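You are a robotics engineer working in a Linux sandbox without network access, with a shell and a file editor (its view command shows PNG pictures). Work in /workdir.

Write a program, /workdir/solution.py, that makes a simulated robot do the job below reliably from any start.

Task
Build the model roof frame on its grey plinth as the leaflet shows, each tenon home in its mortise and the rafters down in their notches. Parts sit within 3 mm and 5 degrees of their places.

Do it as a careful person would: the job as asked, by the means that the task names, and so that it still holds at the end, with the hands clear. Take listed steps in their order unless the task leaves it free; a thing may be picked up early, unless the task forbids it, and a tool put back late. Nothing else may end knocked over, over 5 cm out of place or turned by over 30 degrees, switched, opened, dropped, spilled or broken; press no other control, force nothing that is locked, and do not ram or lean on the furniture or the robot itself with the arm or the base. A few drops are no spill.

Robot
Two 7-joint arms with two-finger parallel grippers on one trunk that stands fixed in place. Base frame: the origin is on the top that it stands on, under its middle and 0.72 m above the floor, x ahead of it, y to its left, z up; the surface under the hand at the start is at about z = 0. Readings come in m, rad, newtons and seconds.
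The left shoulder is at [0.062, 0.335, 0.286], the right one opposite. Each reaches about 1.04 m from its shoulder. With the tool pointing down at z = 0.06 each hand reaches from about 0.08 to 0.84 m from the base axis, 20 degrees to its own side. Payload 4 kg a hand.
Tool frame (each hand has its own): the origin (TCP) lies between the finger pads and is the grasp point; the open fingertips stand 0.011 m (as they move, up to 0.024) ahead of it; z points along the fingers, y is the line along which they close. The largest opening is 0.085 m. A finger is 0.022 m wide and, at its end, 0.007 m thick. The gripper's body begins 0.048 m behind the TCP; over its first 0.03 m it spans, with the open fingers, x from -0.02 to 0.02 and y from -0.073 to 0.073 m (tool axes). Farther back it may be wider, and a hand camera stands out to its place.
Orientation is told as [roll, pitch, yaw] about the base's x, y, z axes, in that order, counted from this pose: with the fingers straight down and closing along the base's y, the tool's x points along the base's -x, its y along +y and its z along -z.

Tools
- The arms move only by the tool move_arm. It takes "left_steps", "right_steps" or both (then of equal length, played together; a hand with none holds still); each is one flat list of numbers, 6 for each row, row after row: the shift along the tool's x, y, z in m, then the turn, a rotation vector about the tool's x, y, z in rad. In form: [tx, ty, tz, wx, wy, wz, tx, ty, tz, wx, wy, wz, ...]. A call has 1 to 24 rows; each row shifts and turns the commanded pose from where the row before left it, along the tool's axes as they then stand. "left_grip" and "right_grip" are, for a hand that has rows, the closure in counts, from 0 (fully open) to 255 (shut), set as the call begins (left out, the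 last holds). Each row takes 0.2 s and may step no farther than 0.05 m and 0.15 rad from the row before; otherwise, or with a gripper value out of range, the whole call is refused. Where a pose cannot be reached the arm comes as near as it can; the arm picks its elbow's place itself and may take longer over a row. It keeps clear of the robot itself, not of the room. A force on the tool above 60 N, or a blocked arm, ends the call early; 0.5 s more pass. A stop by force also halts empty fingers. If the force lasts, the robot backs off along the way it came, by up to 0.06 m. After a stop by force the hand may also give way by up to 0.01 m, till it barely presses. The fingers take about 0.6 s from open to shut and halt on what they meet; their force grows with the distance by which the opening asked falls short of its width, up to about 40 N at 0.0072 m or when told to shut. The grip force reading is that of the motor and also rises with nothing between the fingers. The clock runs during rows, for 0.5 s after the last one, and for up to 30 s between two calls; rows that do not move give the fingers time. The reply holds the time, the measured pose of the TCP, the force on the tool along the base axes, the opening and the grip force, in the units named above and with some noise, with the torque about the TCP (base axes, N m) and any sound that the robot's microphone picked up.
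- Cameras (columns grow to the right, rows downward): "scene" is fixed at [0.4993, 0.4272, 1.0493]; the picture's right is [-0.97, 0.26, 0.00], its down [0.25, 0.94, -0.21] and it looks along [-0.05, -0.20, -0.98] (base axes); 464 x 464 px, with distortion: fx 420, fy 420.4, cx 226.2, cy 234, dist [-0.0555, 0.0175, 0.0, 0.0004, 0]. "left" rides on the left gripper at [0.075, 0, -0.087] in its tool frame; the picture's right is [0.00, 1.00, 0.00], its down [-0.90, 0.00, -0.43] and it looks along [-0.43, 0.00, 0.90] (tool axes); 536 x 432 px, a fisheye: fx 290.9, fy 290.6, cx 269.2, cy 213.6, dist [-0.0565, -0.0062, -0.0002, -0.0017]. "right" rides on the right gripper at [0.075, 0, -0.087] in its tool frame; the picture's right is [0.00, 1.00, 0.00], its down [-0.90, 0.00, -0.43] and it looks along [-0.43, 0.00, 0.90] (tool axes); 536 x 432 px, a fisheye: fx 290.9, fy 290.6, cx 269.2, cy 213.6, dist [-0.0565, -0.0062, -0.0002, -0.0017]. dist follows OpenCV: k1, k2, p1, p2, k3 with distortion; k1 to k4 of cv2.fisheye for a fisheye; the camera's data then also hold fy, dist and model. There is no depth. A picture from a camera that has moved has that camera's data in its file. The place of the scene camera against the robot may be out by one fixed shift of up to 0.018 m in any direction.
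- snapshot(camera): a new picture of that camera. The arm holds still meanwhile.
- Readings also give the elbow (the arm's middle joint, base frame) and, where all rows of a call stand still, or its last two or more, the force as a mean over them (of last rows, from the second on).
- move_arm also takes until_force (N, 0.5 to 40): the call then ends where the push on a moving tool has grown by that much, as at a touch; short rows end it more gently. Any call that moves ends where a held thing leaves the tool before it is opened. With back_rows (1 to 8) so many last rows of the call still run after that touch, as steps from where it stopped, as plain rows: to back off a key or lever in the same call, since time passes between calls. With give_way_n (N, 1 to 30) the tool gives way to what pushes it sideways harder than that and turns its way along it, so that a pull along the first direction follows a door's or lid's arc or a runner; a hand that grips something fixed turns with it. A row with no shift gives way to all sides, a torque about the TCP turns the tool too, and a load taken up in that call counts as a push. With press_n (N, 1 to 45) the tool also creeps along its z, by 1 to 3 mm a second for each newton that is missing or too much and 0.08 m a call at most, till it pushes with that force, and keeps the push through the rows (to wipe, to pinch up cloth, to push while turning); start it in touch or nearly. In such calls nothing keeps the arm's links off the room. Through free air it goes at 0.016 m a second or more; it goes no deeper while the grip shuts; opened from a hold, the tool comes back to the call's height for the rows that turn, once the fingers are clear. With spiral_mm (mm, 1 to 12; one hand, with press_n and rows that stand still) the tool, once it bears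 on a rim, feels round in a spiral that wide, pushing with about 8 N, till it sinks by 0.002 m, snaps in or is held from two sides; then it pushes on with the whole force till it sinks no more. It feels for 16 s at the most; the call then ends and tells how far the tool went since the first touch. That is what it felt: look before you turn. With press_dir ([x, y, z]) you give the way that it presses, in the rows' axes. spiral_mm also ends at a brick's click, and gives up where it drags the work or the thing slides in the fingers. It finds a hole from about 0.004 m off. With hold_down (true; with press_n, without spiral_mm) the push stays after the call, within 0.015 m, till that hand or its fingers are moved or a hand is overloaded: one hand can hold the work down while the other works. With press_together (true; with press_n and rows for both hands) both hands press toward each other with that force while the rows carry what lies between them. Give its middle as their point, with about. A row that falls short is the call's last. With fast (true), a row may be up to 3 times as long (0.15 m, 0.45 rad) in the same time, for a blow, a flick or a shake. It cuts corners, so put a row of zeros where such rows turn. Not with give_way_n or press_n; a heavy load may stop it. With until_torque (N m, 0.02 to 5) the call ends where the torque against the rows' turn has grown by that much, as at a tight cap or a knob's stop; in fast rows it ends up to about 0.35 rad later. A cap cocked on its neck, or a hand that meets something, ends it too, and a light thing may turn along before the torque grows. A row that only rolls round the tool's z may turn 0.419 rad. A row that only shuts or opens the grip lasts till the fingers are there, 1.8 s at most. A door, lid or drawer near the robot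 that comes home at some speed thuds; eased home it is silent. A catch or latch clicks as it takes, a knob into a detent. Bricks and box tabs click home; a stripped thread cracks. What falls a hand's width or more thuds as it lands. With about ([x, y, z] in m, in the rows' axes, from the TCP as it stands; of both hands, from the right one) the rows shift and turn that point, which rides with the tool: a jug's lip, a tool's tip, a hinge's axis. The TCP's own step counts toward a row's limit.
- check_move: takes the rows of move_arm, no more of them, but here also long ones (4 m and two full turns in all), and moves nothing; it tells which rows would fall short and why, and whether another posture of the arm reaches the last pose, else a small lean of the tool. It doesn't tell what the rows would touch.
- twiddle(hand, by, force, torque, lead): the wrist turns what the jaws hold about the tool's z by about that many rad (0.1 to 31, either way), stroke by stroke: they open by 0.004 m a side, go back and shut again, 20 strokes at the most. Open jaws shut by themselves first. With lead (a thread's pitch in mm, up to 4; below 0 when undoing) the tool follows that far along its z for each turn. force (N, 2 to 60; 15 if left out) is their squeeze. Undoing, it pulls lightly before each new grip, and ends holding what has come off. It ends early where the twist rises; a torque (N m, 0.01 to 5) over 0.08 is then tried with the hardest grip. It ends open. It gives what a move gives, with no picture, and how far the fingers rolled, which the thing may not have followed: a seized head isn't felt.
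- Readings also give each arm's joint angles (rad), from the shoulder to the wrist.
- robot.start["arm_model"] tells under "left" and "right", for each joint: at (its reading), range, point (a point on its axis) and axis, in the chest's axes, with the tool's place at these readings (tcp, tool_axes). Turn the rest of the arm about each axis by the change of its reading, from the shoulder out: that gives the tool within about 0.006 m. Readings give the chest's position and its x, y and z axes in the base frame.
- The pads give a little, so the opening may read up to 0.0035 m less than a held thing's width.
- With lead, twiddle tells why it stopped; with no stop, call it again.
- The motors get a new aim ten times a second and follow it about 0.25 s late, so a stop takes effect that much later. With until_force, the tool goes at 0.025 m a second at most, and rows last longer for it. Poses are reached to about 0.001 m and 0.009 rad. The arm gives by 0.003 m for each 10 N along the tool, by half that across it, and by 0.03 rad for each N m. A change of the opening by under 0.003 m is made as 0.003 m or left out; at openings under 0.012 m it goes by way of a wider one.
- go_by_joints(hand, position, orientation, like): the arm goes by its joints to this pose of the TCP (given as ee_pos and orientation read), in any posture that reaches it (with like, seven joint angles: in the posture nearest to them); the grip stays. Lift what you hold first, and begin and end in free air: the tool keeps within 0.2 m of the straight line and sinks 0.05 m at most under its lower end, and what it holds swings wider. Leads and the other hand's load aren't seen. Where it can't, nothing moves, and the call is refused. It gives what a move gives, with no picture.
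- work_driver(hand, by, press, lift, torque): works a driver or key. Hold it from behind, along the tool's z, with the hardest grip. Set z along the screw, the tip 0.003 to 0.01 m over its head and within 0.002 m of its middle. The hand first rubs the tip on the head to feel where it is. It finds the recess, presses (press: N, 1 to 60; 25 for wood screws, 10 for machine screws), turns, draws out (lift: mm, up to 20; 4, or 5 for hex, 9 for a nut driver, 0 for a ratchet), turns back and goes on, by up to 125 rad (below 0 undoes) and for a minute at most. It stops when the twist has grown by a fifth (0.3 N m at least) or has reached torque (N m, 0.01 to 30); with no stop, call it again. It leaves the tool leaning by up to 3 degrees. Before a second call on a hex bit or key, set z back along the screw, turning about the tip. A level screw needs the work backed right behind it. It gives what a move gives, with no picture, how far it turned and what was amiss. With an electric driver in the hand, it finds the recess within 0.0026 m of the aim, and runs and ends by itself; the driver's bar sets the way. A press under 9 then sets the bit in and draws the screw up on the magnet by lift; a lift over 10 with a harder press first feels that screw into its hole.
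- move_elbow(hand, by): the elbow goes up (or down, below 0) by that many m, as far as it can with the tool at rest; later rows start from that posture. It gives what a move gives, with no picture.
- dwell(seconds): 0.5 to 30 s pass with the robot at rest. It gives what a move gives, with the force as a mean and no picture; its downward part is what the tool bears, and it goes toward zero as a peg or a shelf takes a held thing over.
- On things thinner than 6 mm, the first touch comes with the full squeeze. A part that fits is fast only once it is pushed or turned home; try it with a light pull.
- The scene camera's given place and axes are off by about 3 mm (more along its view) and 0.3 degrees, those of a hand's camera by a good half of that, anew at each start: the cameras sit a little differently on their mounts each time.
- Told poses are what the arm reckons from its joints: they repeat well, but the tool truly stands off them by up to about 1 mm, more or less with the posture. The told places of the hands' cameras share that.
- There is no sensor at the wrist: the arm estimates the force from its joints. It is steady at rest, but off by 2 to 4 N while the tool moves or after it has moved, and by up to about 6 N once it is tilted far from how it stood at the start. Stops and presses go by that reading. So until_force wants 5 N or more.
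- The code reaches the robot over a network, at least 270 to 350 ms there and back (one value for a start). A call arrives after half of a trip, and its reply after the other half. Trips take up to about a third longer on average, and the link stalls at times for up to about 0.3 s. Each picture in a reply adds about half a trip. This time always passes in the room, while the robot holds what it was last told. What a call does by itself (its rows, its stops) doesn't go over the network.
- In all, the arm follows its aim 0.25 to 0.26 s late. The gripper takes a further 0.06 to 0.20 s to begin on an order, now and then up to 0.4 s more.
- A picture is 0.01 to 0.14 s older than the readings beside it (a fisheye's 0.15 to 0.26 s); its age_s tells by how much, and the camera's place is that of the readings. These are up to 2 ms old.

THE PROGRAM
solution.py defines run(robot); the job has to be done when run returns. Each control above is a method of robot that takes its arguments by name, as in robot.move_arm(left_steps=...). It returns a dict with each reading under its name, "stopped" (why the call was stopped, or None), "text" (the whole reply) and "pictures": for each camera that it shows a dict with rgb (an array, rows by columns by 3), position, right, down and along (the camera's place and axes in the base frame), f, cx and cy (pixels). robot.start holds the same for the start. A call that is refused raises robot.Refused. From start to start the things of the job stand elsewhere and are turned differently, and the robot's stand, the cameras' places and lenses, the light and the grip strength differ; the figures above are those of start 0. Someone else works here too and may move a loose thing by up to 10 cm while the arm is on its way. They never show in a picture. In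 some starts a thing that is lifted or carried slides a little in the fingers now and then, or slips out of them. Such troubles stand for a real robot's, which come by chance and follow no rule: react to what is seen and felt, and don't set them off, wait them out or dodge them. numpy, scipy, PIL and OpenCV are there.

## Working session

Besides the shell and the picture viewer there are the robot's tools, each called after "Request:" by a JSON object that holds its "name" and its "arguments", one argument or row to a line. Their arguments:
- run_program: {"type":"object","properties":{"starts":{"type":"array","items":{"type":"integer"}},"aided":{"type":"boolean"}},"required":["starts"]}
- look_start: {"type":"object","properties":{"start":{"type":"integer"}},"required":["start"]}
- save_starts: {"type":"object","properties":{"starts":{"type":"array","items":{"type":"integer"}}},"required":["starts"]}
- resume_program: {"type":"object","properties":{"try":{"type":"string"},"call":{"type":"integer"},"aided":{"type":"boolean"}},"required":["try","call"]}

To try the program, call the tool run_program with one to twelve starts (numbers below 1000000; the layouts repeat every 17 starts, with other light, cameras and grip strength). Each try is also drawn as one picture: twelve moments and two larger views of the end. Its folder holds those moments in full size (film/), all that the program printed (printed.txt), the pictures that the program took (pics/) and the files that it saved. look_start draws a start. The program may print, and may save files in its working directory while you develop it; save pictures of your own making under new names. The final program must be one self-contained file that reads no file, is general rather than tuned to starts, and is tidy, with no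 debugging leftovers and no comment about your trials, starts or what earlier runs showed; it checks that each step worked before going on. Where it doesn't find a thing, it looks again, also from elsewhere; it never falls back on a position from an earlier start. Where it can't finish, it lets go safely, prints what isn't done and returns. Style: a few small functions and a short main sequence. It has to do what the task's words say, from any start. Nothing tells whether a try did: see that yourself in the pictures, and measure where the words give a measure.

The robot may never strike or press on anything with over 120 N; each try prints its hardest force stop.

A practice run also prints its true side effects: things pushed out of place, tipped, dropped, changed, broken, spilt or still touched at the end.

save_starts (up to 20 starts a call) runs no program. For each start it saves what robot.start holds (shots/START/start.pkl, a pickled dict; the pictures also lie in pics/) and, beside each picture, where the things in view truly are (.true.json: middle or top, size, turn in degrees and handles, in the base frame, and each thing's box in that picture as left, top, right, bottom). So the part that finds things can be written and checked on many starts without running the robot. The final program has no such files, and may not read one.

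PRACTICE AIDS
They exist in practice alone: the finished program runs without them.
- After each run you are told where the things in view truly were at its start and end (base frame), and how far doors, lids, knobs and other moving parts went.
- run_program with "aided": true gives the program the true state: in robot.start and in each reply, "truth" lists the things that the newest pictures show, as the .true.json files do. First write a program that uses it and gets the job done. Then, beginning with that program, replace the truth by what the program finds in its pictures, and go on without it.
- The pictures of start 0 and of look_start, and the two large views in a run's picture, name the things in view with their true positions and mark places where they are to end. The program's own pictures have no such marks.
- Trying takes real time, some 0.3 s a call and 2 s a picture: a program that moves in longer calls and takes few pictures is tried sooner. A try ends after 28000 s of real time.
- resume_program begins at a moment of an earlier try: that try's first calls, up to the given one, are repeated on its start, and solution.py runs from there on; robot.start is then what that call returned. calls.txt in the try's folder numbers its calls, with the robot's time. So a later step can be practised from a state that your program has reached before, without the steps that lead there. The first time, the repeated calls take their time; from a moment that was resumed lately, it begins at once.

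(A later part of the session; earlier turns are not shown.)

```bash
cd /workdir && ls && cat src/a_head.py src/b_shapes.py
```

```text
base.py
cal0.pkl
dev.py
devhook.py
pics
runs
shots
solution.py
src
start0
t1.py
t2.py
t3.py
t4.py
tab.py
v
vlib.py
"""Builds the model roof frame. Lengths are in mm, poses are 4x4 matrices in the base frame."""
import itertools

import cv2
import numpy as np
from scipy.spatial import cKDTree
from scipy.spatial.transform import Rotation

X, Y, Z = np.eye(3)


# ---------------------------------------------------------------- poses

def shift(x=0., y=0., z=0.):
    T = np.eye(4)
    T[:3, 3] = x, y, z
    return T


def twist(d):
    """Pose from a shift and a rotation vector."""
    T = shift(*d[:3])
    T[:3, :3] = cv2.Rodrigues(np.array(d[3:], float))[0]
    return T


def turn(axis, degrees):
    return twist(np.r_[0, 0, 0, np.radians(degrees) * np.asarray(axis)])


def inv(T):
    return np.linalg.inv(T)


def gap(A, B):
    """Shift and rotation vector that lead from pose A to pose B, in A's axes."""
    D = inv(A) @ B
    return np.r_[D[:3, 3], Rotation.from_matrix(D[:3, :3]).as_rotvec()]


def apply(T, points):
    return np.asarray(points, float) @ T[:3, :3].T + T[:3, 3]


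def norm(v):
    return np.linalg.norm(v, axis=-1)


def heading(T):
    return np.degrees(np.arctan2(T[1, 0], T[0, 0]))


def spread(mm, degrees):
    """Uncertainty of a pose along and about its own axes."""
    return np.r_[np.broadcast_to(mm, 3), np.radians(np.broadcast_to(degrees, 3))]


# ---------------------------------------------------------------- shapes of the parts

MORTISE = 10.8


def box(centre, size, pitch=0.):
    return shift(*centre) @ turn(Y, pitch), np.array(size, float) / 2


def prism(outline, width):
    """Edges (start, end, normals of both faces, concave) of an anticlockwise x-z outline drawn out along y."""
    corners = [np.array([x, 0., z]) for x, z in outline]
    sides = [b - a for a, b in zip(corners, corners[1:] + corners[:1])]
    normals = [np.array([s[2], 0, -s[0]]) / norm(s) for s in sides]
    edges = []
    for i, (a, side, normal) in enumerate(zip(corners, sides, normals)):
        half = Y * width / 2
        edges += [(a + s * half, a + side + s * half, normal, s * Y, False) for s in (-1, 1)]
        edges.append((a - half, a + half, normal, normals[i - 1], side @ normals[i - 1] > 0))
    return edges


def slab(length, width, bottom, top):
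    return prism([(-length / 2, bottom), (length / 2, bottom), (length / 2, top), (-length / 2, top)], width)


def rims(centres, z, up):
    ring = np.array([(-1, -1, 0), (1, -1, 0), (1, 1, 0), (-1, 1, 0), (-1, -1, 0)]) * MORTISE / 2
    return [(a + (x, y, z), b + (x, y, z), up * Z, up * Z, False)
            for x, y in centres for a, b in zip(ring, ring[1:])]


class Shape:
    """Points along a part's edges, to be matched with pictures, and the boxes that fill it."""

    def __init__(self, name, edges, boxes):
        self.name, self.boxes = name, boxes
        self.core = np.vstack([apply(frame, np.outer(np.linspace(-.8, .8, 2 + int(half.max() / 8)),
                                                     half * (np.arange(3) == half.argmax()))) for frame, half in boxes])
        rows = []
        for number, (a, b, n1, n2, concave) in enumerate(edges):
            length = norm(b - a)
            count = int(np.clip(length / 3, 1, 6 + length / 7))
            for s in (np.arange(count) + .5) / count:
                rows.append(np.r_[a + s * (b - a), (b - a) / length, n1, n2, concave, number, length])
        rows = np.array(rows)
        self.points, self.tangents, self.n1, self.n2 = np.split(rows[:, :12], 4, axis=1)
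        self.concave, self.edge, self.length = rows[:, 12] > 0, rows[:, 13], rows[:, 14]
        self.low, self.high = self.points.min(0), self.points.max(0)


def post_shape(name, foot, body, head):
    levels = np.cumsum([0, foot, body, head]) - (foot + body + head) / 2
    pieces = list(zip((10, 18, 10), levels, levels[1:]))
    edges = [e for w, a, b in pieces for e in slab(w, w, a, b)
             if w == 18 or not (e[0][2] == e[1][2] and e[0][2] in levels[1:3])]
    return Shape(name, edges, [box((0, 0, (a + b) / 2), (w, w, b - a)) for w, a, b in pieces])


def tie_shape():
    edges = slab(150, 18, -8, 8) + rims([(-55, 0), (0, 0), (55, 0)], 8, 1) + rims([(-55, 0), (55, 0)], -8, -1)
    return Shape('tie beam', edges, [box((0, 0, 0), (150, 18, 16))])


def purlin_shape(notch=13.2, floor=0.):
    cuts = [x + s * notch / 2 for x in NOTCHES for s in (-1, 1)]
    top = [(x, z) for i, x in enumerate(cuts) for z in ((floor, 8) if i % 2 else (8, floor))]
    edges = prism([(-128, 8), (-128, -8), (128, -8), (128, 8)] + top[::-1], 18)
    edges += rims([(-85, 0), (85, 0)], 8, 1) + rims([(-85, 0), (85, 0)], -8, -1)
    ends = np.reshape([-128] + cuts + [128], (-1, 2))
    lands = [box(((a + b) / 2, 0, 0), (b - a, 18, 16)) for a, b in ends]
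    return Shape('notched beam', edges, [box((0, 0, (floor - 8) / 2), (256, 18, floor + 8))] + lands)


def rafter_shape():
    half = [(9.6, 26), (9.6, 21), (54.6, -24), (64.6, -24), (64.6, -34), (84, -53.4), (84, -56), (88, -56), (88, -32)]
    outline = half + [(0, 56)] + [(-x, z) for x, z in half[::-1]]
    legs = [box((s * 41, 0, 2.4), (108, 12, 18), s * 45) for s in (-1, 1)]
    return Shape('rafter pair', prism(outline, 12), legs + [box((0, 0, 42), (19, 12, 19), 45)])


NOTCHES = (-112, -40, 40, 112)
SOCKETS = [(x, y) for x in (-85, 85) for y in (-55, 55)]
PLINTH = Shape('plinth', slab(256, 168, -22, 0) + rims(SOCKETS, 0, 1), [box((0, 0, -11), (256, 168, 22))])
LONG = post_shape('long post', 10, 70, 31)
SHORT = post_shape('short post', 11, 50, 15)
TIE, PURLIN, RAFTER = tie_shape(), purlin_shape(), rafter_shape()


def hand_boxes(opening):
    """The camera, then the gripper, in the tool's frame."""
    tip = 24.5 - 13.5 * (opening / 85) ** 3
    inner = opening / 2
    boxes = [box((83, 0, -100), (40, 44, 40)), box((-42, 0, -103), (28, 40, 46)),
             box((0, 0, -74), (40, 134 + opening / 5, 46)), box((0, 0, -200), (84, 84, 215))]
    for s in (-1, 1):
        boxes += [box((0, s * (inner + 3.8), tip - 19), (22, 7.6, 38)),
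                  box((0, s * (inner + 7.3), tip - 25), (18, 14.6, 38)),
                  box((0, s * (inner + 12), tip - 50), (34, 26, 20)),
                  box((0, s * (inner + 50) / 2, tip - 69), (38, 50 - inner + opening / 2, 20))]
    return boxes


def placed(T, boxes):
    return [(T @ frame, half) for frame, half in boxes]


def hidden(points, eye, boxes):
    """Which points lie behind or inside any of the boxes, seen from the eye."""
    out = np.zeros(len(points), bool)
    for frame, half in boxes:
        start = (points - frame[:3, 3]) @ frame[:3, :3]
        ray = (eye - frame[:3, 3]) @ frame[:3, :3] - start + 1e-9
        a, b = (-half - start) / ray, (half - start) / ray
        out |= np.maximum(np.minimum(a, b).max(1), 0) < np.minimum(np.maximum(a, b).min(1), 1)
    return out


def grown(boxes, by):
    return [(frame, half + by) for frame, half in boxes]
```

```bash
cd /workdir && cat src/c_vision.py src/d_arm.py
```

```text
# ---------------------------------------------------------------- fitting shapes to pictures

class Frame:
    """A pose that the pictures may adjust."""

    def __init__(self, T):
        self.T = T


class Part(Frame):
    """A part; while it is held, its pose counts from the tool."""

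    def __init__(self, shape, T, held=False):
        self.shape, self.T, self.held = shape, T, held

    def boxes(self):
        return placed(self.T, self.shape.boxes)


def camera_pose(picture):
    axes = np.array([picture['right'], picture['down'], picture['along']], float).T
    T = shift(*np.array(picture['position']) * 1000)
    T[:3, :3] = Rotation.from_matrix(axes).as_matrix()
    return T


class View(Frame):
    """A picture, with the pose of the tool that carried the camera on its mount."""

    def __init__(self, picture, tool, mount, opening=None):
        self.lens, self.told, self.T, self.mount = picture, tool, tool, mount
        self.rgb = picture['rgb'].astype(np.float32)
        self.hand = [] if opening is None else hand_boxes(opening)[1:]
        self.fisheye = picture.get('model') == 'fisheye'

    def camera(self):
        return self.T @ self.mount.T

    def pose_of(self, part):
        return self.T @ part.T if part.held else part.T

    def project(self, points):
        x, y, z = np.moveaxis(apply(inv(self.camera()), points), -1, 0)
        k = self.lens.get('dist', np.zeros(5))
        if self.fisheye:
            r = np.hypot(x, y) + 1e-9
            angle = np.minimum(np.arctan2(r, z), 1.4)
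            scale = angle * np.polyval(np.r_[k[3::-1], 1], angle ** 2) / r
            u, v = x * scale, y * scale
        else:
            x, y = x / z, y / z
            r2 = x * x + y * y
            scale = np.polyval([k[4], k[1], k[0], 1], r2)
            u = x * scale + 2 * k[2] * x * y + k[3] * (r2 + 2 * x * x)
            v = y * scale + 2 * k[3] * x * y + k[2] * (r2 + 2 * y * y)
        f = self.lens['f']
        return np.stack([u * f + self.lens['cx'], v * self.lens.get('fy', f) + self.lens['cy']], -1)

    def covers(self, uv, margin=5):
        size = np.array(self.rgb.shape[1::-1])
        inside = ((uv > margin) & (uv < size - 1 - margin)).all(-1)
        return inside & (norm(uv - (self.lens['cx'], self.lens['cy'])) < 268 - margin) if self.fisheye else inside

    def sample(self, uv, image=None):
        flat = uv.reshape(len(uv), -1, 2).astype(np.float32)
        out = cv2.remap(self.rgb if image is None else image, flat[..., 0], flat[..., 1], cv2.INTER_LINEAR)
        return out.reshape(*uv.shape[:-1], -1)


def image_lines(view, points, tangents):
    """Where edge points fall in a picture, and the directions along and across the edge there."""
    uv = view.project(points)
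    along = view.project(points + .1 * tangents) - uv
    scale = norm(along)[:, None] + 1e-12
    along = along / scale
    return uv, along, along[:, ::-1] * (1, -1), scale[:, 0] * 10


def visible(view, part, others=()):
    """Indices of the part's edge points that the picture should show clearly."""
    shape, T, eye = part.shape, view.pose_of(part), view.camera()[:3, 3]
    sight = apply(inv(T), eye) - shape.points
    front1, front2 = (sight * shape.n1).sum(1) > 0, (sight * shape.n2).sum(1) > 0
    index = np.flatnonzero(np.where(shape.concave, front1 & front2, front1 | front2))
    points = apply(T, shape.points[index])
    uv, along, across, scale = image_lines(view, points, shape.tangents[index] @ T[:3, :3].T)
    cover = grown(placed(T, shape.boxes), -.15) + grown(placed(view.T, view.hand), 1.)
    for other in others:
        if other is not part:
            cover += grown(placed(view.pose_of(other), other.shape.boxes), -.15)
    keep = view.covers(uv) & (scale * shape.length[index] > 3) & ~hidden(points, eye, cover)
    index, uv, along, across = index[keep], uv[keep], along[keep], across[keep]
    if len(index) < 2:
        return index
    i, j = cKDTree(uv).query_pairs(9, output_type='ndarray').T
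    apart = abs(((uv[i] - uv[j]) * across[i]).sum(1))
    crowded = (shape.edge[index[i]] != shape.edge[index[j]]) & (abs((along[i] * along[j]).sum(1)) > .97) \
        & (apart > .4) & (apart < 2.2)
    return np.delete(index, np.r_[i[crowded], j[crowded]])


def find_edges(view, uv, along, across, reach):
    """Offset (px) across each line to the best colour step nearby, and that step's strength."""
    offsets = np.arange(-np.ceil(reach) - 1.5, np.ceil(reach) + 1.6, .5)
    spots = uv[:, None, None] + offsets[:, None, None] * across[:, None, None] \
        + np.array([-1.5, -.5, .5, 1.5])[:, None] * along[:, None, None]
    profile = view.sample(spots).mean(2)
    steps = norm(profile[:, 4:] - profile[:, :-4])
    before, step, after, offsets = steps[:, :-2], steps[:, 1:-1], steps[:, 2:], offsets[3:-3]
    worth = np.sqrt(step) * (step >= before) * (step > after) * np.exp(-(offsets / reach) ** 2)
    rows, best = np.arange(len(uv)), worth.argmax(1)
    a, b, c = before[rows, best], step[rows, best], after[rows, best]
    fraction = np.clip((c - a) / np.maximum(2 * (2 * b - a - c), 1e-6), -.5, .5)
    return offsets[best] + .5 * fraction, b * (worth[rows, best] > 0)


def edge_terms(view, part, index, reach):
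    """Edge points, how their picture offsets change as they move, the offsets and their weights."""
    T = view.pose_of(part)
    points = apply(T, part.shape.points[index])
    uv, along, across, _ = image_lines(view, points, part.shape.tangents[index] @ T[:3, :3].T)
    slope = ((view.project(points[:, None] + .1 * np.eye(3)) - uv[:, None]) * across[:, None]).sum(-1) * 10
    offset, strength = find_edges(view, uv, along, across, reach)
    weight = strength ** 2 / (strength ** 2 + 20 ** 2) / (1 + (offset / (.3 * reach)) ** 2) ** 2
    return points, slope, offset, weight


def adjust(views, parts, free, others=(), reaches=(5, 4, 3, 2.5, 2, 1.5, 1.5, 1.2, 1.2)):
    """Moves the free frames ({frame: spread}) until the parts' edges lie on those in the pictures."""
    frames = list(free)
    priors = [frame.T.copy() for frame in frames]
    firmness = np.concatenate([free[frame] for frame in frames]) ** -2.
    for step, reach in enumerate(reaches):
        if step % 4 == 0:
            seen = [(v, p, visible(v, p, [*parts, *others])) for v in views for p in parts]
        matrix = np.diag(firmness)
        pull = firmness * np.concatenate([gap(frame.T, prior) for frame, prior in zip(frames, priors)])
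        for view, part, index in seen:
            if len(index) == 0:
                continue
            points, slope, offset, weight = edge_terms(view, part, index, reach)
            links = {part: (view.pose_of(part), 1), view.mount: (view.camera(), -1), view: (view.T, part.held - 1)}
            rows = np.zeros((len(index), len(frames), 6))
            for frame, (T, sign) in links.items():
                if frame in free:
                    lever = np.cross(points - T[:3, 3], slope)
                    rows[:, frames.index(frame)] = sign * np.c_[slope @ T[:3, :3], lever @ T[:3, :3]]
            rows, weight = rows.reshape(len(index), -1), weight / (.25 + .15 * reach) ** 2
            matrix += rows.T @ (rows * weight[:, None])
            pull += rows.T @ (offset * weight)
        for frame, change in zip(frames, np.linalg.solve(matrix, pull).reshape(-1, 6)):
            frame.T = frame.T @ twist(change)


def support(views, part, others=()):
    """Share of the part's visible edge points that lie on an edge in the pictures, and their number."""
    hits = []
    for view in views:
        index = visible(view, part, others)
        if len(index):
            T = view.pose_of(part)
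            lines = image_lines(view, apply(T, part.shape.points[index]), part.shape.tangents[index] @ T[:3, :3].T)
            offset, strength = find_edges(view, *lines[:3], 1.2)
            hits += list(np.clip((strength - 5) / 10, 0, 1) * (abs(offset) < .8))
    return (np.mean(hits) if hits else 0.), len(hits)


# ---------------------------------------------------------------- the arm

class Trouble(Exception):
    """A step went wrong; it may be tried again."""


def pointing_down(x, y, z, yaw):
    return shift(x, y, z) @ turn(Z, yaw) @ turn(Y, 180)


class Arm:
    """One arm: its commanded pose (aim), its measured pose (told) and its camera."""

    def __init__(self, robot, side):
        self.robot, self.side = robot, side
        self.read(robot.start)
        self.aim = self.told
        model = robot.start['arm_model'][side]
        shoulder, elbow, wrist = np.array(model['point'])[1::2] * 1000
        self.shoulder = shoulder + np.array(robot.start['chest position']) * 1000
        self.upper, self.fore = norm(elbow - shoulder), norm(wrist - elbow)
        self.length = norm(np.array(model['tcp']) * 1000 - wrist)
        self.mount = Frame(inv(self.told) @ camera_pose(robot.start['pictures'][side]))

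    def read(self, reply):
        self.told = shift(*np.array(reply[self.side + '_ee_pos']) * 1000)
        self.told[:3, :3] = Rotation.from_euler('xyz', reply[self.side + '_orientation']).as_matrix()
        self.told = self.told @ turn(Y, 180)
        self.opening = reply[self.side + '_width'] * 1000
        self.force = np.array(reply[self.side + '_force'])

    def posture(self, T):
        """Distance from shoulder to wrist, and the wrist's bend and roll (degrees), with the elbow up."""
        to_wrist = T[:3, 3] - self.length * T[:3, 2] - self.shoulder
        span = norm(to_wrist)
        hinge = np.cross(Z, to_wrist) / norm(to_wrist[:2])
        droop = np.arccos(np.clip((span ** 2 + self.fore ** 2 - self.upper ** 2) / (2 * span * self.fore), -1, 1))
        forearm = turn(hinge, np.degrees(droop))[:3, :3] @ to_wrist / span
        axis = np.cross(T[:3, 2], forearm)
        return span, np.degrees(np.arccos(forearm @ T[:3, 2])), np.degrees(np.arctan2(axis @ T[:3, 0], axis @ T[:3, 1]))

    def reaches(self, T):
        span, bend, roll = self.posture(T)
        return 262 < span < self.upper + self.fore - 14 and 8 < bend < 110 and abs(roll) < 150

    def between(self, A, B, step=45.):
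        """Poses from A to B on a straight line, rolling the way round that the wrist allows."""
        roll = self.posture(B)[2] - self.posture(A)[2]
        swing = gap(A, B @ turn(Z, -roll))[3:]
        whole = norm(swing + np.radians(roll) * Z)
        count = int(max(norm(B[:3, 3] - A[:3, 3]) / step, whole / (step / 330)) - 1e-6) + 1
        poses = []
        for s in np.arange(1, count + 1) / count:
            poses.append(A @ twist(np.r_[0, 0, 0, swing * s]) @ turn(Z, roll * s))
            poses[-1][:3, 3] = A[:3, 3] + s * (B[:3, 3] - A[:3, 3])
        return poses

    def move(self, *goals, opening=None, step=45., **options):
        """Goes through the goals; returns why it stopped early, or None."""
        poses = [self.aim]
        for goal in goals:
            poses += self.between(poses[-1], goal, step)
        if opening is not None:
            options[self.side + '_grip'] = int(np.clip(255 - 3 * opening, 0, 255))
        for first in range(0, len(poses) - 1, 24):
            leg = poses[first:first + 25]
            rows = np.array([gap(a, b) for a, b in zip(leg, leg[1:])]) * np.repeat([.001, 1], 3)
            reply = self.robot.move_arm(**{self.side + '_steps': rows.ravel().tolist()}, **options)
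            self.read(reply)
            self.aim = leg[-1]
            if reply['stopped'] or 'out of reach' in reply['text']:
                self.aim = self.stopped_at(leg) if 'as was asked' in str(reply['stopped']) else self.told
                return reply['stopped'] or 'out of reach'

    def stopped_at(self, leg):
        """The commanded pose after a touch: on the rows' line, as far along as the tool got."""
        poses = [T for a, b in zip(leg, leg[1:]) for T in self.between(a, b, max(.1, norm(gap(a, b)[:3]) / 20))]
        return min([leg[0]] + poses, key=lambda T: norm(T[:3, 3] - self.told[:3, 3]))

    def grip(self, opening):
        self.move(self.aim, opening=opening)

    def look(self):
        picture = self.robot.snapshot(camera=self.side)['pictures'][self.side]
        return View(picture, self.told, self.mount, self.opening)
```

```bash
cd /workdir && cat src/e_find.py devhook.py dev.py t3.py
```

```text
# ---------------------------------------------------------------- finding things

def ground_points(area, step, z):
    x, y = np.meshgrid(np.arange(area[0], area[1], step), np.arange(area[2], area[3], step))
    return np.stack([x, y, np.full_like(x, z, float)], -1)


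def greenness(rgb):
    return (rgb[..., 1] - rgb[..., 0]) / (rgb.sum(-1) + 30)


# Each wood's colour against the plinth's, as log red/green, log green/blue and log brightness, and the leeway.
WOODS = {LONG: ((.35, .5, -.8), (.17, .35, .6)), TIE: ((.33, .35, -.25), (.11, .25, .8)),
         PURLIN: ((.21, .45, -.1), (.14, .17, .8)), RAFTER: ((.06, .25, .1), (.2, .25, .7))}
WOODS[SHORT] = WOODS[LONG]


def likeness(view, rgb, shape):
    r, g, b = np.moveaxis(np.log((rgb + 2) / view.mount.white), -1, 0)
    colour, leeway = np.float32(WOODS[shape])
    return np.exp(-(((np.stack([r - g, g - b, g], -1) - colour) / leeway) ** 2).sum(-1))


def outline(mask, points):
    """Pose, length and width of the rectangle round the mask's largest patch; None without one."""
    count, labels, stats, _ = cv2.connectedComponentsWithStats(mask.astype(np.uint8))
    if count < 2:
        return None
    patch = points[labels == 1 + stats[1:, cv2.CC_STAT_AREA].argmax()]
    (x, y), (a, b), angle = cv2.minAreaRect(patch[:, :2].astype(np.float32))
    angle = (angle + 90 * (b > a) + 90) % 180 - 90
    return shift(x, y, patch[0, 2]) @ turn(Z, angle), max(a, b), min(a, b)


def find_mat(view):
    points = ground_points((0, 1200, -600, 600), 4, 9)
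    uv = view.project(points)
    green = (greenness(view.sample(uv)) > .04) & view.covers(uv) & (view.sample(uv)[..., 1] > view.sample(uv)[..., 2])
    return outline(cv2.morphologyEx(green.astype(np.uint8), cv2.MORPH_CLOSE, np.ones((11, 11))), points)


def find_plinth(views, mat):
    """The plinth's rough pose: the large grey patch on the mat."""
    points = apply(mat, ground_points((-340, 340, -150, 150), 2, 22))
    votes = seen = 0
    for view in views:
        uv = view.project(points)
        rgb = view.sample(uv)
        valid = view.covers(uv) & (rgb.max(-1) > 70)
        votes = votes + valid * (rgb.min(-1) > .65 * rgb.max(-1)) * (greenness(rgb) < .03)
        seen = seen + valid
    grey = cv2.morphologyEx((votes > .5 * seen).astype(np.uint8), cv2.MORPH_OPEN, np.ones((5, 5)))
    return outline(grey, points)


class Evidence:
    """How well the pictures show a wood's colour, or an edge of some direction, over each spot of an area."""

    STEP, PAD, HALF, SCALE = 2, 66, 400, 230

    def __init__(self, views, area):
        self.corner = np.array(area[::2], float)
        self.size = ((np.array(area[1::2]) - self.corner) // self.STEP).astype(int)
        self.rays = ground_points((-self.HALF, self.HALF) * 2, 1, -self.SCALE) / self.SCALE
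        self.views = views
        self.rgb, self.gradients, self.weights = zip(*map(self.straight_down, views))
        self.features, self.levels = {}, {}

    def straight_down(self, view):
        """Colours, gradients and weights of a picture redrawn as if it looked straight down."""
        eye = view.camera()[:3, 3]
        uv = view.project(eye + self.rays)
        rgb = view.sample(uv)
        coarse = eye + 400 * self.rays[4::8, 4::8]
        hand = hidden(coarse.reshape(-1, 3), eye, grown(placed(view.T, view.hand), 2)).reshape(coarse.shape[:2])
        weight = (view.covers(uv) & ~hand.repeat(8, 0).repeat(8, 1)) / norm(self.rays) ** 3
        wood = cv2.dilate((greenness(rgb / view.mount.white * 170) < 0).astype(np.float32), np.ones((5, 5)))
        gx, gy = (cv2.Sobel(rgb, -1, *order, scale=.25) for order in ((1, 0), (0, 1)))
        return rgb, [(a * b).sum(-1) * wood for a, b in ((gx, gx), (gx, gy), (gy, gy))], weight.astype(np.float32)

    def edges(self, tangent):
        way = np.array(tangent[:2]) + (tangent[2] * self.rays[..., :2] if tangent[2] else 0)
        c, s = np.moveaxis(way / (norm(way)[..., None] + 1e-9), -1, 0).astype(np.float32)
        for xx, xy, yy in self.gradients:
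            lengthwise = abs(c * c * xx + 2 * c * s * xy + s * s * yy)
            clear = np.maximum(np.sqrt(abs(xx + yy - lengthwise)) - np.sqrt(lengthwise) - 3, 0)
            yield cv2.dilate(clear / (clear + 10), np.ones((3, 3)))

    def level(self, z, feature):
        """The map at height z for a feature: a shape (its colour) or an edge's direction."""
        if feature not in self.features:
            maps = self.edges(feature) if isinstance(feature, tuple) else map(
                likeness, self.views, self.rgb, itertools.repeat(feature))
            self.features[feature] = [(255 * image).astype(np.uint8) for image in maps]
        if (z, feature) not in self.levels:
            total, weights = 0, 1e-7
            for view, *images in zip(self.views, self.weights, self.features[feature]):
                eye = view.camera()[:3, 3]
                k = self.SCALE / max(eye[2] - z, 20)
                origin = (self.corner - self.PAD * self.STEP - eye[:2]) * k + self.HALF
                w, e = (cv2.warpAffine(image, np.c_[np.eye(2) * k * self.STEP, origin], self.size + 2 * self.PAD,
                                       flags=cv2.WARP_INVERSE_MAP | cv2.INTER_LINEAR) for image in images)
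                total, weights = total + w * e * k, weights + w * k
            self.levels[z, feature] = (total / weights).astype(np.uint8)
        return self.levels[z, feature]

    def mean(self, points, features):
        total = np.zeros(self.size[::-1], np.uint16)
        for point, feature in zip(points, features):
            i, j = np.round(point[:2] / self.STEP).astype(int) + self.PAD
            total += self.level(round(point[2] / 3) * 3, feature)[j:j + self.size[1], i:i + self.size[0]]
        return total * np.float32(1 / 255 / len(points))

    def score(self, shape, T):
        """Match of the shape's colour and its upper and upright edges, for the pose T shifted to each spot."""
        top = (np.maximum(shape.n1 @ T[2, :3], shape.n2 @ T[2, :3]) > .5) & ~shape.concave
        index = top | (abs(shape.tangents @ T[2, :3]) > .9) & (shape.length > 25)
        ways = shape.tangents[index] @ T[:3, :3].T
        ways = np.round(4 * ways * np.sign(ways @ (.0101, .1003, 1))[:, None]) + 0.
        edges = self.mean(apply(T, shape.points[index]), map(tuple, ways))
        return edges * (.3 + .7 * self.mean(apply(T, shape.core), itertools.repeat(shape)))

    def peaks(self, shape, poses, count):
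        """The best few places of the shape, among the given poses and all their shifts."""
        best, which = np.zeros(self.size[::-1], np.float32), np.zeros(self.size[::-1], int)
        for number, T in enumerate(poses):
            score = self.score(shape, T)
            which[score > best] = number
            best = np.maximum(best, score)
        found = []
        for _ in range(count):
            j, i = np.unravel_index(best.argmax(), best.shape)
            found.append((best[j, i], shift(*(self.corner + self.STEP * np.array([i, j]))) @ poses[which[j, i]]))
            cv2.circle(best, (i, j), 5, 0, -1)
        return found


def resting(shape, R, ground):
    """The pose R raised so that the shape just touches the ground."""
    return shift(0, 0, ground - apply(R, shape.points)[:, 2].min()) @ R


def paint(views, part, others):
    """How well the colours inside the part's outline fit its wood."""
    values = [0.]
    for view in views:
        points = apply(view.pose_of(part), part.shape.core)
        cover = placed(view.T, view.hand) + [b for other in others if other is not part for b in other.boxes()]
        uv = view.project(points)
        uv = uv[view.covers(uv) & ~hidden(points, view.camera()[:3, 3], cover)]
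        if len(uv):
            values += list(likeness(view, view.sample(uv), part.shape))
    return np.mean(values)


def best_views(views, T, count=3):
    """The views that see a place from nearest and most steeply."""
    def rank(view):
        sight = view.camera()[:3, 3] - T[:3, 3]
        blocked = hidden(T[None, :3, 3], view.camera()[:3, 3], placed(view.T, view.hand))[0]
        return norm(sight) ** 2 / sight[2] * (1 + .5 * blocked + 2 * ~view.covers(view.project(T[:3, 3]), 30))
    return sorted(views, key=rank)[:count]


def loosely(T, mm=3., degrees=3.):
    """The spread of a resting part's pose: its height and lean are known better than its place and heading."""
    up = abs(T[2, :3])
    return spread(mm * (1 - .6 * up), degrees * (.3 + .7 * up))


# ---- development hooks
import pickle, time, traceback
np.set_printoptions(precision=2, suppress=True, linewidth=200)
LOG, NOTE, STATE = [], [''], {}
def show(T): return '%s %s' % (T[:3, 3], Rotation.from_matrix(T[:3, :3]).as_euler('xyz', degrees=True))
def deg(g): return np.r_[g[:3], np.degrees(g[3:])]
class Spy:
    def __init__(s, robot): s.r, s.start, s.Refused, s.n, s.last = robot, robot.start, robot.Refused, 0, robot.start
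    def __getattr__(s, name):
        def call(**kw):
            r = getattr(s.r, name)(**kw); s.n += 1; STATE['n'] = s.n
            if name == 'snapshot':
                job = STATE.get('job')
                world = [(p.shape.name, p.T.copy(), p.held) for p in job.parts] if job else None
                LOG.append(dict(n=s.n, cam=kw['camera'], pic=dict(r['pictures'][kw['camera']]), truth=r.get('truth'), world=world, mount=job.arm.mount.T.copy() if job else None,
                                read={k: v for k, v in s.last.items() if k not in ('pictures', 'truth', 'arm_model')}))
            elif 'clock' in r:
                s.last = r; STATE['last'] = r
                if r['stopped'] and 'as was asked' not in r['stopped'] or 'reach' in r['text'] or 'sound' in r['text'] or 'heard' in r['text']:
                    print('  !!', s.n, r['clock'], [l for l in r['text'].split('\n') if not l.startswith(('left_', 'right_', 'chest', 'clock', 'left joints', 'right joints'))], r['left_joint angles'])
            return r
        return call
_run = run
def run(robot):
    import sys
    t = time.time(); spy = Spy(robot); out = sys.stdout; sys.stdout = open('debug.txt', 'w', buffering=1)
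    try: _run(spy)
    finally:
        sys.stdout = out
        print(''.join(open('debug.txt').readlines()[-1:])[:200], end='')
        pickle.dump(dict(log=LOG, start=robot.start), open('log.pkl', 'wb'))
        print('real', round(time.time() - t), 'cpu', round(time.process_time()), 'calls', spy.n, 'pics', len(LOG))
import glob,pickle,sys
for f in sorted(glob.glob('/workdir/src/*.py')): exec(compile(open(f).read(),f,'exec'))
from vlib import load,sheet,rect,grid
np.set_printoptions(precision=2,suppress=True,linewidth=170)
def told_tool(r,s='left'):
    T=shift(*np.array(r[s+'_ee_pos'])*1000); T[:3,:3]=Rotation.from_euler('xyz',r[s+'_orientation']).as_matrix()@np.diag([-1.,1,-1]); return T
def draw(view,parts,others=(),s=2,crop=None):
    im=cv2.resize(view.rgb[...,::-1].astype(np.uint8),None,fx=s,fy=s,interpolation=cv2.INTER_CUBIC)
    for p in parts:
        idx=visible(view,p,[*parts,*others])
        if not len(idx): continue
        pts,sl,off,w=edge_terms(view,p,idx,1.5); uv=view.project(pts)
        for (u,v),o,ww in zip(uv,off,w):
            cv2.circle(im,(int(((u+.5)*s-.5)*16),int(((v+.5)*s-.5)*16)),16,(255,255,0) if ww>.2 else (255,0,255),-1,cv2.LINE_AA,4)
    if crop is not None: im=im[crop[1]*s:crop[3]*s,crop[0]*s:crop[2]*s]
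    return im
def show(T): 
    return '%s %s'%(T[:3,3],Rotation.from_matrix(T[:3,:3]).as_euler('xyz',degrees=True))
def deg(g): return np.r_[g[:3],np.degrees(g[3:])]
class Fake:
    def __init__(s,start): s.start=start
def load_run(run):
    d=pickle.load(open(f'/workdir/runs/{run}/log.pkl','rb')); arm=Arm(Fake(d['start']),'left'); views=[]
    for e in d['log']:
        if e['cam']=='scene': v=View(e['pic'],np.eye(4),Frame(camera_pose(e['pic'])))
        else:
            arm.read(e['read']); v=View(e['pic'],arm.told,arm.mount,arm.opening)
        v.e=e; views.append(v)
    return d,arm,views
from dev import *
import time,json
def truth(s):
    T={}
    for c in ['scene','left','right']:
        for t in json.load(open(f'shots/{s%17}/pics/000_{c}.true.json'))['things']: T[(t['name'],tuple(t['centre']))]=t
    return list(T.values())
def calib(run):
    d,arm,V=load_run(run)
    mat,a,b=find_mat(V[0]); V=V[1:7]
    T,a,b=find_plinth(V,mat); P=Part(PLINTH,T); M=arm.mount.T.copy()
    adjust(V,[P],{P:spread((8,8,4),(.3,.3,3)),arm.mount:spread(3,.5)},reaches=(10,8,6,5,4,3,2,2))
    adjust(V,[P],{P:spread(5,(.1,.1,2)),arm.mount:spread(2,.3),**{v:spread(.5,.1) for v in V}})
    arm.mount.white=np.median([np.median(v.sample(v.project(apply(P.T,ground_points((-60,60,-40,20),10,0)))).reshape(-1,3),0) for v in V],0)
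    if 0: print(run,a,b,show(T),'->',show(P.T),deg(gap(M,arm.mount.T)),support(V,P))
    return arm,V,P,mat
if __name__=='__main__':
  for run in sys.argv[1:]:
    arm,V,P,mat=calib(run); tr=truth(int(run.split('start')[1]))
    t=time.time(); E=Evidence(V,(100,1050,-20,440)); print('map',time.time()-t)
    h=heading(P.T)
    for shape,poses,n in [(LONG,[resting(LONG,turn(Z,h),11)],7),(SHORT,[resting(SHORT,turn(Z,h),6)],7),(RAFTER,[resting(RAFTER,turn(Z,h+90),11)],8),
        (TIE,[resting(TIE,turn(Z,a),g) for a in np.arange(0,180,2.) for g in (0,9)],4),(TIE,[resting(TIE,turn(Z,a)@turn(X,90),g) for a in np.arange(0,180,2.) for g in (0,9)],4),
        (PURLIN,[resting(PURLIN,turn(Z,a),g) for a in np.arange(0,180,1.) for g in (0,9)],6),(PURLIN,[resting(PURLIN,turn(Z,a)@turn(X,90),g) for a in np.arange(0,360,1.) for g in (0,9)],6)]:
        t=time.time(); pk=E.peaks(shape,poses,n); out=[]
        for sc,T in pk:
            dd=min(norm(np.array(x['centre'][:2])*1000-T[:2,3]) for x in tr if all(w in x['name'] for w in shape.name.split()))
            p=Part(shape,T); W=best_views(V,T); adjust(W,[p],{p:loosely(T)},[P],(3,3,2,2,1.5,1.2))
            out.append('%.2f/%.2f/%.2f%s'%(sc,support(W,p,[P])[0],paint(W,p,[P]),'*' if dd<5 else '(%d)'%dd))
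        print('  ',shape.name,'%.1fs'%(time.time()-t),' '.join(out))
```

View /workdir/start0/pics/000_scene.png

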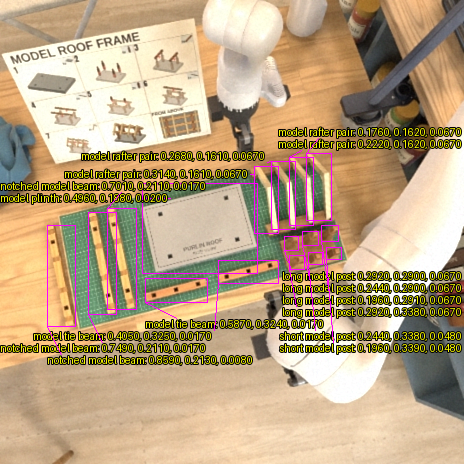

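```bash
cd /workdir && cat tab.py vlib.py; python tab.py 4 13; ls runs v | head -100; sed -n '/^def run/,/development hooks/p' solution.py
```

```text
import json,pickle,sys
for s in map(int,sys.argv[1:]):
    T={}
    for c in ['scene','left','right']:
        for t in json.load(open(f'shots/{s}/pics/000_{c}.true.json'))['things']:
            T[(t['name'],tuple(t['centre']))]=t
    d=pickle.load(open(f'shots/{s}/start.pkl','rb'))
    print('==',s,d['left_ee_pos'],d['right_ee_pos'],'scene',d['pictures']['scene']['position'],d['pictures']['scene']['f'],d['pictures']['left']['f'],d['pictures']['right']['f'],len(T))
    np_=nr=0
    for k in sorted(T):
        t=T[k]
        if 'post' in k[0] or 'rafter' in k[0]: continue
        print('  ',t['name'][:14],t['centre'],t['yaw'],t['tilt'],t['foot_top_z'],[ (a,b) for a,b in t.items() if a not in('name','centre','size','yaw','tilt','foot_top_z','box')] or '')
    print('   posts',' '.join(f"{k[0][0]}{k[1][0]:.3f},{k[1][1]:.3f}" for k in sorted(T) if 'post' in k[0]),set((T[k]['yaw'],T[k]['tilt']) for k in T if 'post' in k[0]))
    print('   raft',' '.join(f"{k[1][0]:.3f},{k[1][1]:.3f}" for k in sorted(T) if 'raft' in k[0]),set((T[k]['yaw'],T[k]['tilt']) for k in T if 'raft' in k[0]))
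import numpy as np, cv2, pickle
from scipy.spatial.transform import Rotation as Rot
def axes(c): return np.array([c['right'],c['down'],c['along']])
def proj(c,P):
    q=(np.asarray(P,float)-c['position'])@axes(c).T
    k=c['dist']
    if c['model']=='fisheye':
        r=np.hypot(q[...,0],q[...,1])+1e-12; t=np.arctan2(r,q[...,2]); t2=t*t
        s=t*(1+t2*(k[0]+t2*(k[1]+t2*(k[2]+t2*k[3]))))/r
        x,y=q[...,0]*s,q[...,1]*s
    else:
        a,b=q[...,0]/q[...,2],q[...,1]/q[...,2]; r2=a*a+b*b; g=1+r2*(k[0]+r2*(k[1]+r2*k[4]))
        x=a*g+2*k[2]*a*b+k[3]*(r2+2*a*a); y=b*g+k[2]*(r2+2*b*b)+2*k[3]*a*b
    return np.stack([x*c['f']+c['cx'],y*c['fy']+c['cy']],-1)
def rect(c,o,u,v,w,h,res):
    a,b=np.meshgrid(np.arange(-w/2,w/2,res),np.arange(-h/2,h/2,res))
    P=np.array(o)+a[...,None]*np.array(u)+b[...,None]*np.array(v)
    uv=proj(c,P).astype(np.float32)
    return cv2.remap(np.ascontiguousarray(c['rgb'][...,::-1]),uv[...,0],uv[...,1],cv2.INTER_CUBIC)
def grid(im,res,step=.01):
    h,w=im.shape[:2]; im=im.copy()
    for i in range(-30,31):
        x=int(round(w/2+i*step/res)); y=int(round(h/2+i*step/res))
        col=(255,0,0) if i==0 else (255,255,255)
        if 0<=x<w: im[::4,x]=col
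        if 0<=y<h: im[y,::4]=col
    return im
def load(run):
    L=pickle.load(open(f'runs/{run}/log.pkl','rb')); return {l[0]:l[1] for l in L},{l[0]:l[2] for l in L}
def sheet(n,ims,cols=3,s=1):
    a=[cv2.resize(np.ascontiguousarray(i),None,fx=s,fy=s,interpolation=cv2.INTER_CUBIC) for i in ims]
    while len(a)%cols: a.append(a[0]*0)
    cv2.imwrite(n,np.vstack([np.hstack(a[i:i+cols]) for i in range(0,len(a),cols)]))
def tool(r,s='left'): return np.array(r[s+'_ee_pos']),Rot.from_euler('xyz',r[s+'_orientation']).as_matrix()@np.diag([-1.,1,-1])
== 4 [0.449, 0.5921, 0.2771] [0.3763, 0.0045, 0.2804] scene [0.6295 0.3883 1.0631] 482.1 290.9 290.9 16
   model plinth [0.487, 0.175, 0.02] 177.0 0 [0.009, 0.031] 
   model tie beam [0.421, 0.371, 0.009] -93.0 90 [0.0, 0.018] 
   model tie beam [0.587, 0.327, 0.017] -86.0 0 [0.009, 0.025] 
   notched model  [0.703, 0.24, 0.017] 90.0 0 [0.009, 0.025] 
   notched model  [0.74, 0.188, 0.017] -93.0 0 [0.009, 0.025] 
   notched model  [0.887, 0.15, 0.008] 68.0 0 [0.0, 0.016] 
   posts l0.191,0.291 l0.239,0.288 l0.287,0.286 l0.289,0.334 s0.193,0.339 s0.241,0.336 {(177.0, 0)}
   raft 0.166,0.163 0.212,0.161 0.257,0.158 0.303,0.156 {(177.0, 0)}
== 13 [0.3819, 0.5482, 0.3627] [0.3727, 0.0517, 0.2641] scene [0.7133 0.3457 1.0546] 368.1 290.9 290.9 16
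   model plinth [0.496, 0.191, 0.02] 178.0 0 [0.009, 0.031] 
   model tie beam [0.408, 0.331, 0.017] -92.0 0 [0.009, 0.025] 
   model tie beam [0.606, 0.297, 0.017] -90.0 0 [0.009, 0.025] 
   notched model  [0.746, 0.161, 0.017] 87.0 0 [0.009, 0.025] 
   notched model  [0.798, 0.207, 0.017] -92.0 0 [0.009, 0.025] 
   notched model  [0.867, 0.25, 0.009] 92.0 90 [0.0, 0.018] 
   posts l0.198,0.301 l0.246,0.300 l0.294,0.298 l0.296,0.346 s0.200,0.349 s0.248,0.348 {(178.0, 0)}
   raft 0.175,0.173 0.221,0.172 0.267,0.170 0.313,0.169 {(178.0, 0)}
runs:
002_start1
003_start0
004_start0
005_start0
006_start1
006_start3
006_start4
007_start11
007_start12
007_start13
007_start16

v:
a.png
b.png
c.png
def run(robot):
    L, R = Arm(robot, 'left'), Arm(robot, 'right')
    R.move(shift(0, 0, 380 - R.aim[2, 3]) @ R.aim, pointing_down(330, -230, 400, -20))
    pic = robot.snapshot(camera='scene')['pictures']['scene']
    mat, a, b = find_mat(View(pic, np.eye(4), Frame(camera_pose(pic))))
    print(show(mat), a, b)
    for x, y, z, yaw in [(-170, 10, 240, -90), (10, 20, 190, -90), (200, 0, 170, -90), (180, -10, 170, -260), (-20, 10, 190, -260), (-150, 20, 230, -180)]:
        T = mat @ pointing_down(x, y, z, yaw)
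        print(L.reaches(T), np.array(L.posture(T)), L.move(T), deg(gap(L.aim, L.told)), np.degrees(STATE['last']['left_joint angles']))
        L.look()
# ---- development hooks
def run(robot):
    import sys
    t = time.time(); spy = Spy(robot); out = sys.stdout; sys.stdout = open('debug.txt', 'w', buffering=1)
    try: _run(spy)
    finally:
        sys.stdout = out
        print(''.join(open('debug.txt').readlines()[-1:])[:200], end='')
        pickle.dump(dict(log=LOG, start=robot.start), open('log.pkl', 'wb'))
        print('real', round(time.time() - t), 'cpu', round(time.process_time()), 'calls', spy.n, 'pics', len(LOG))
```

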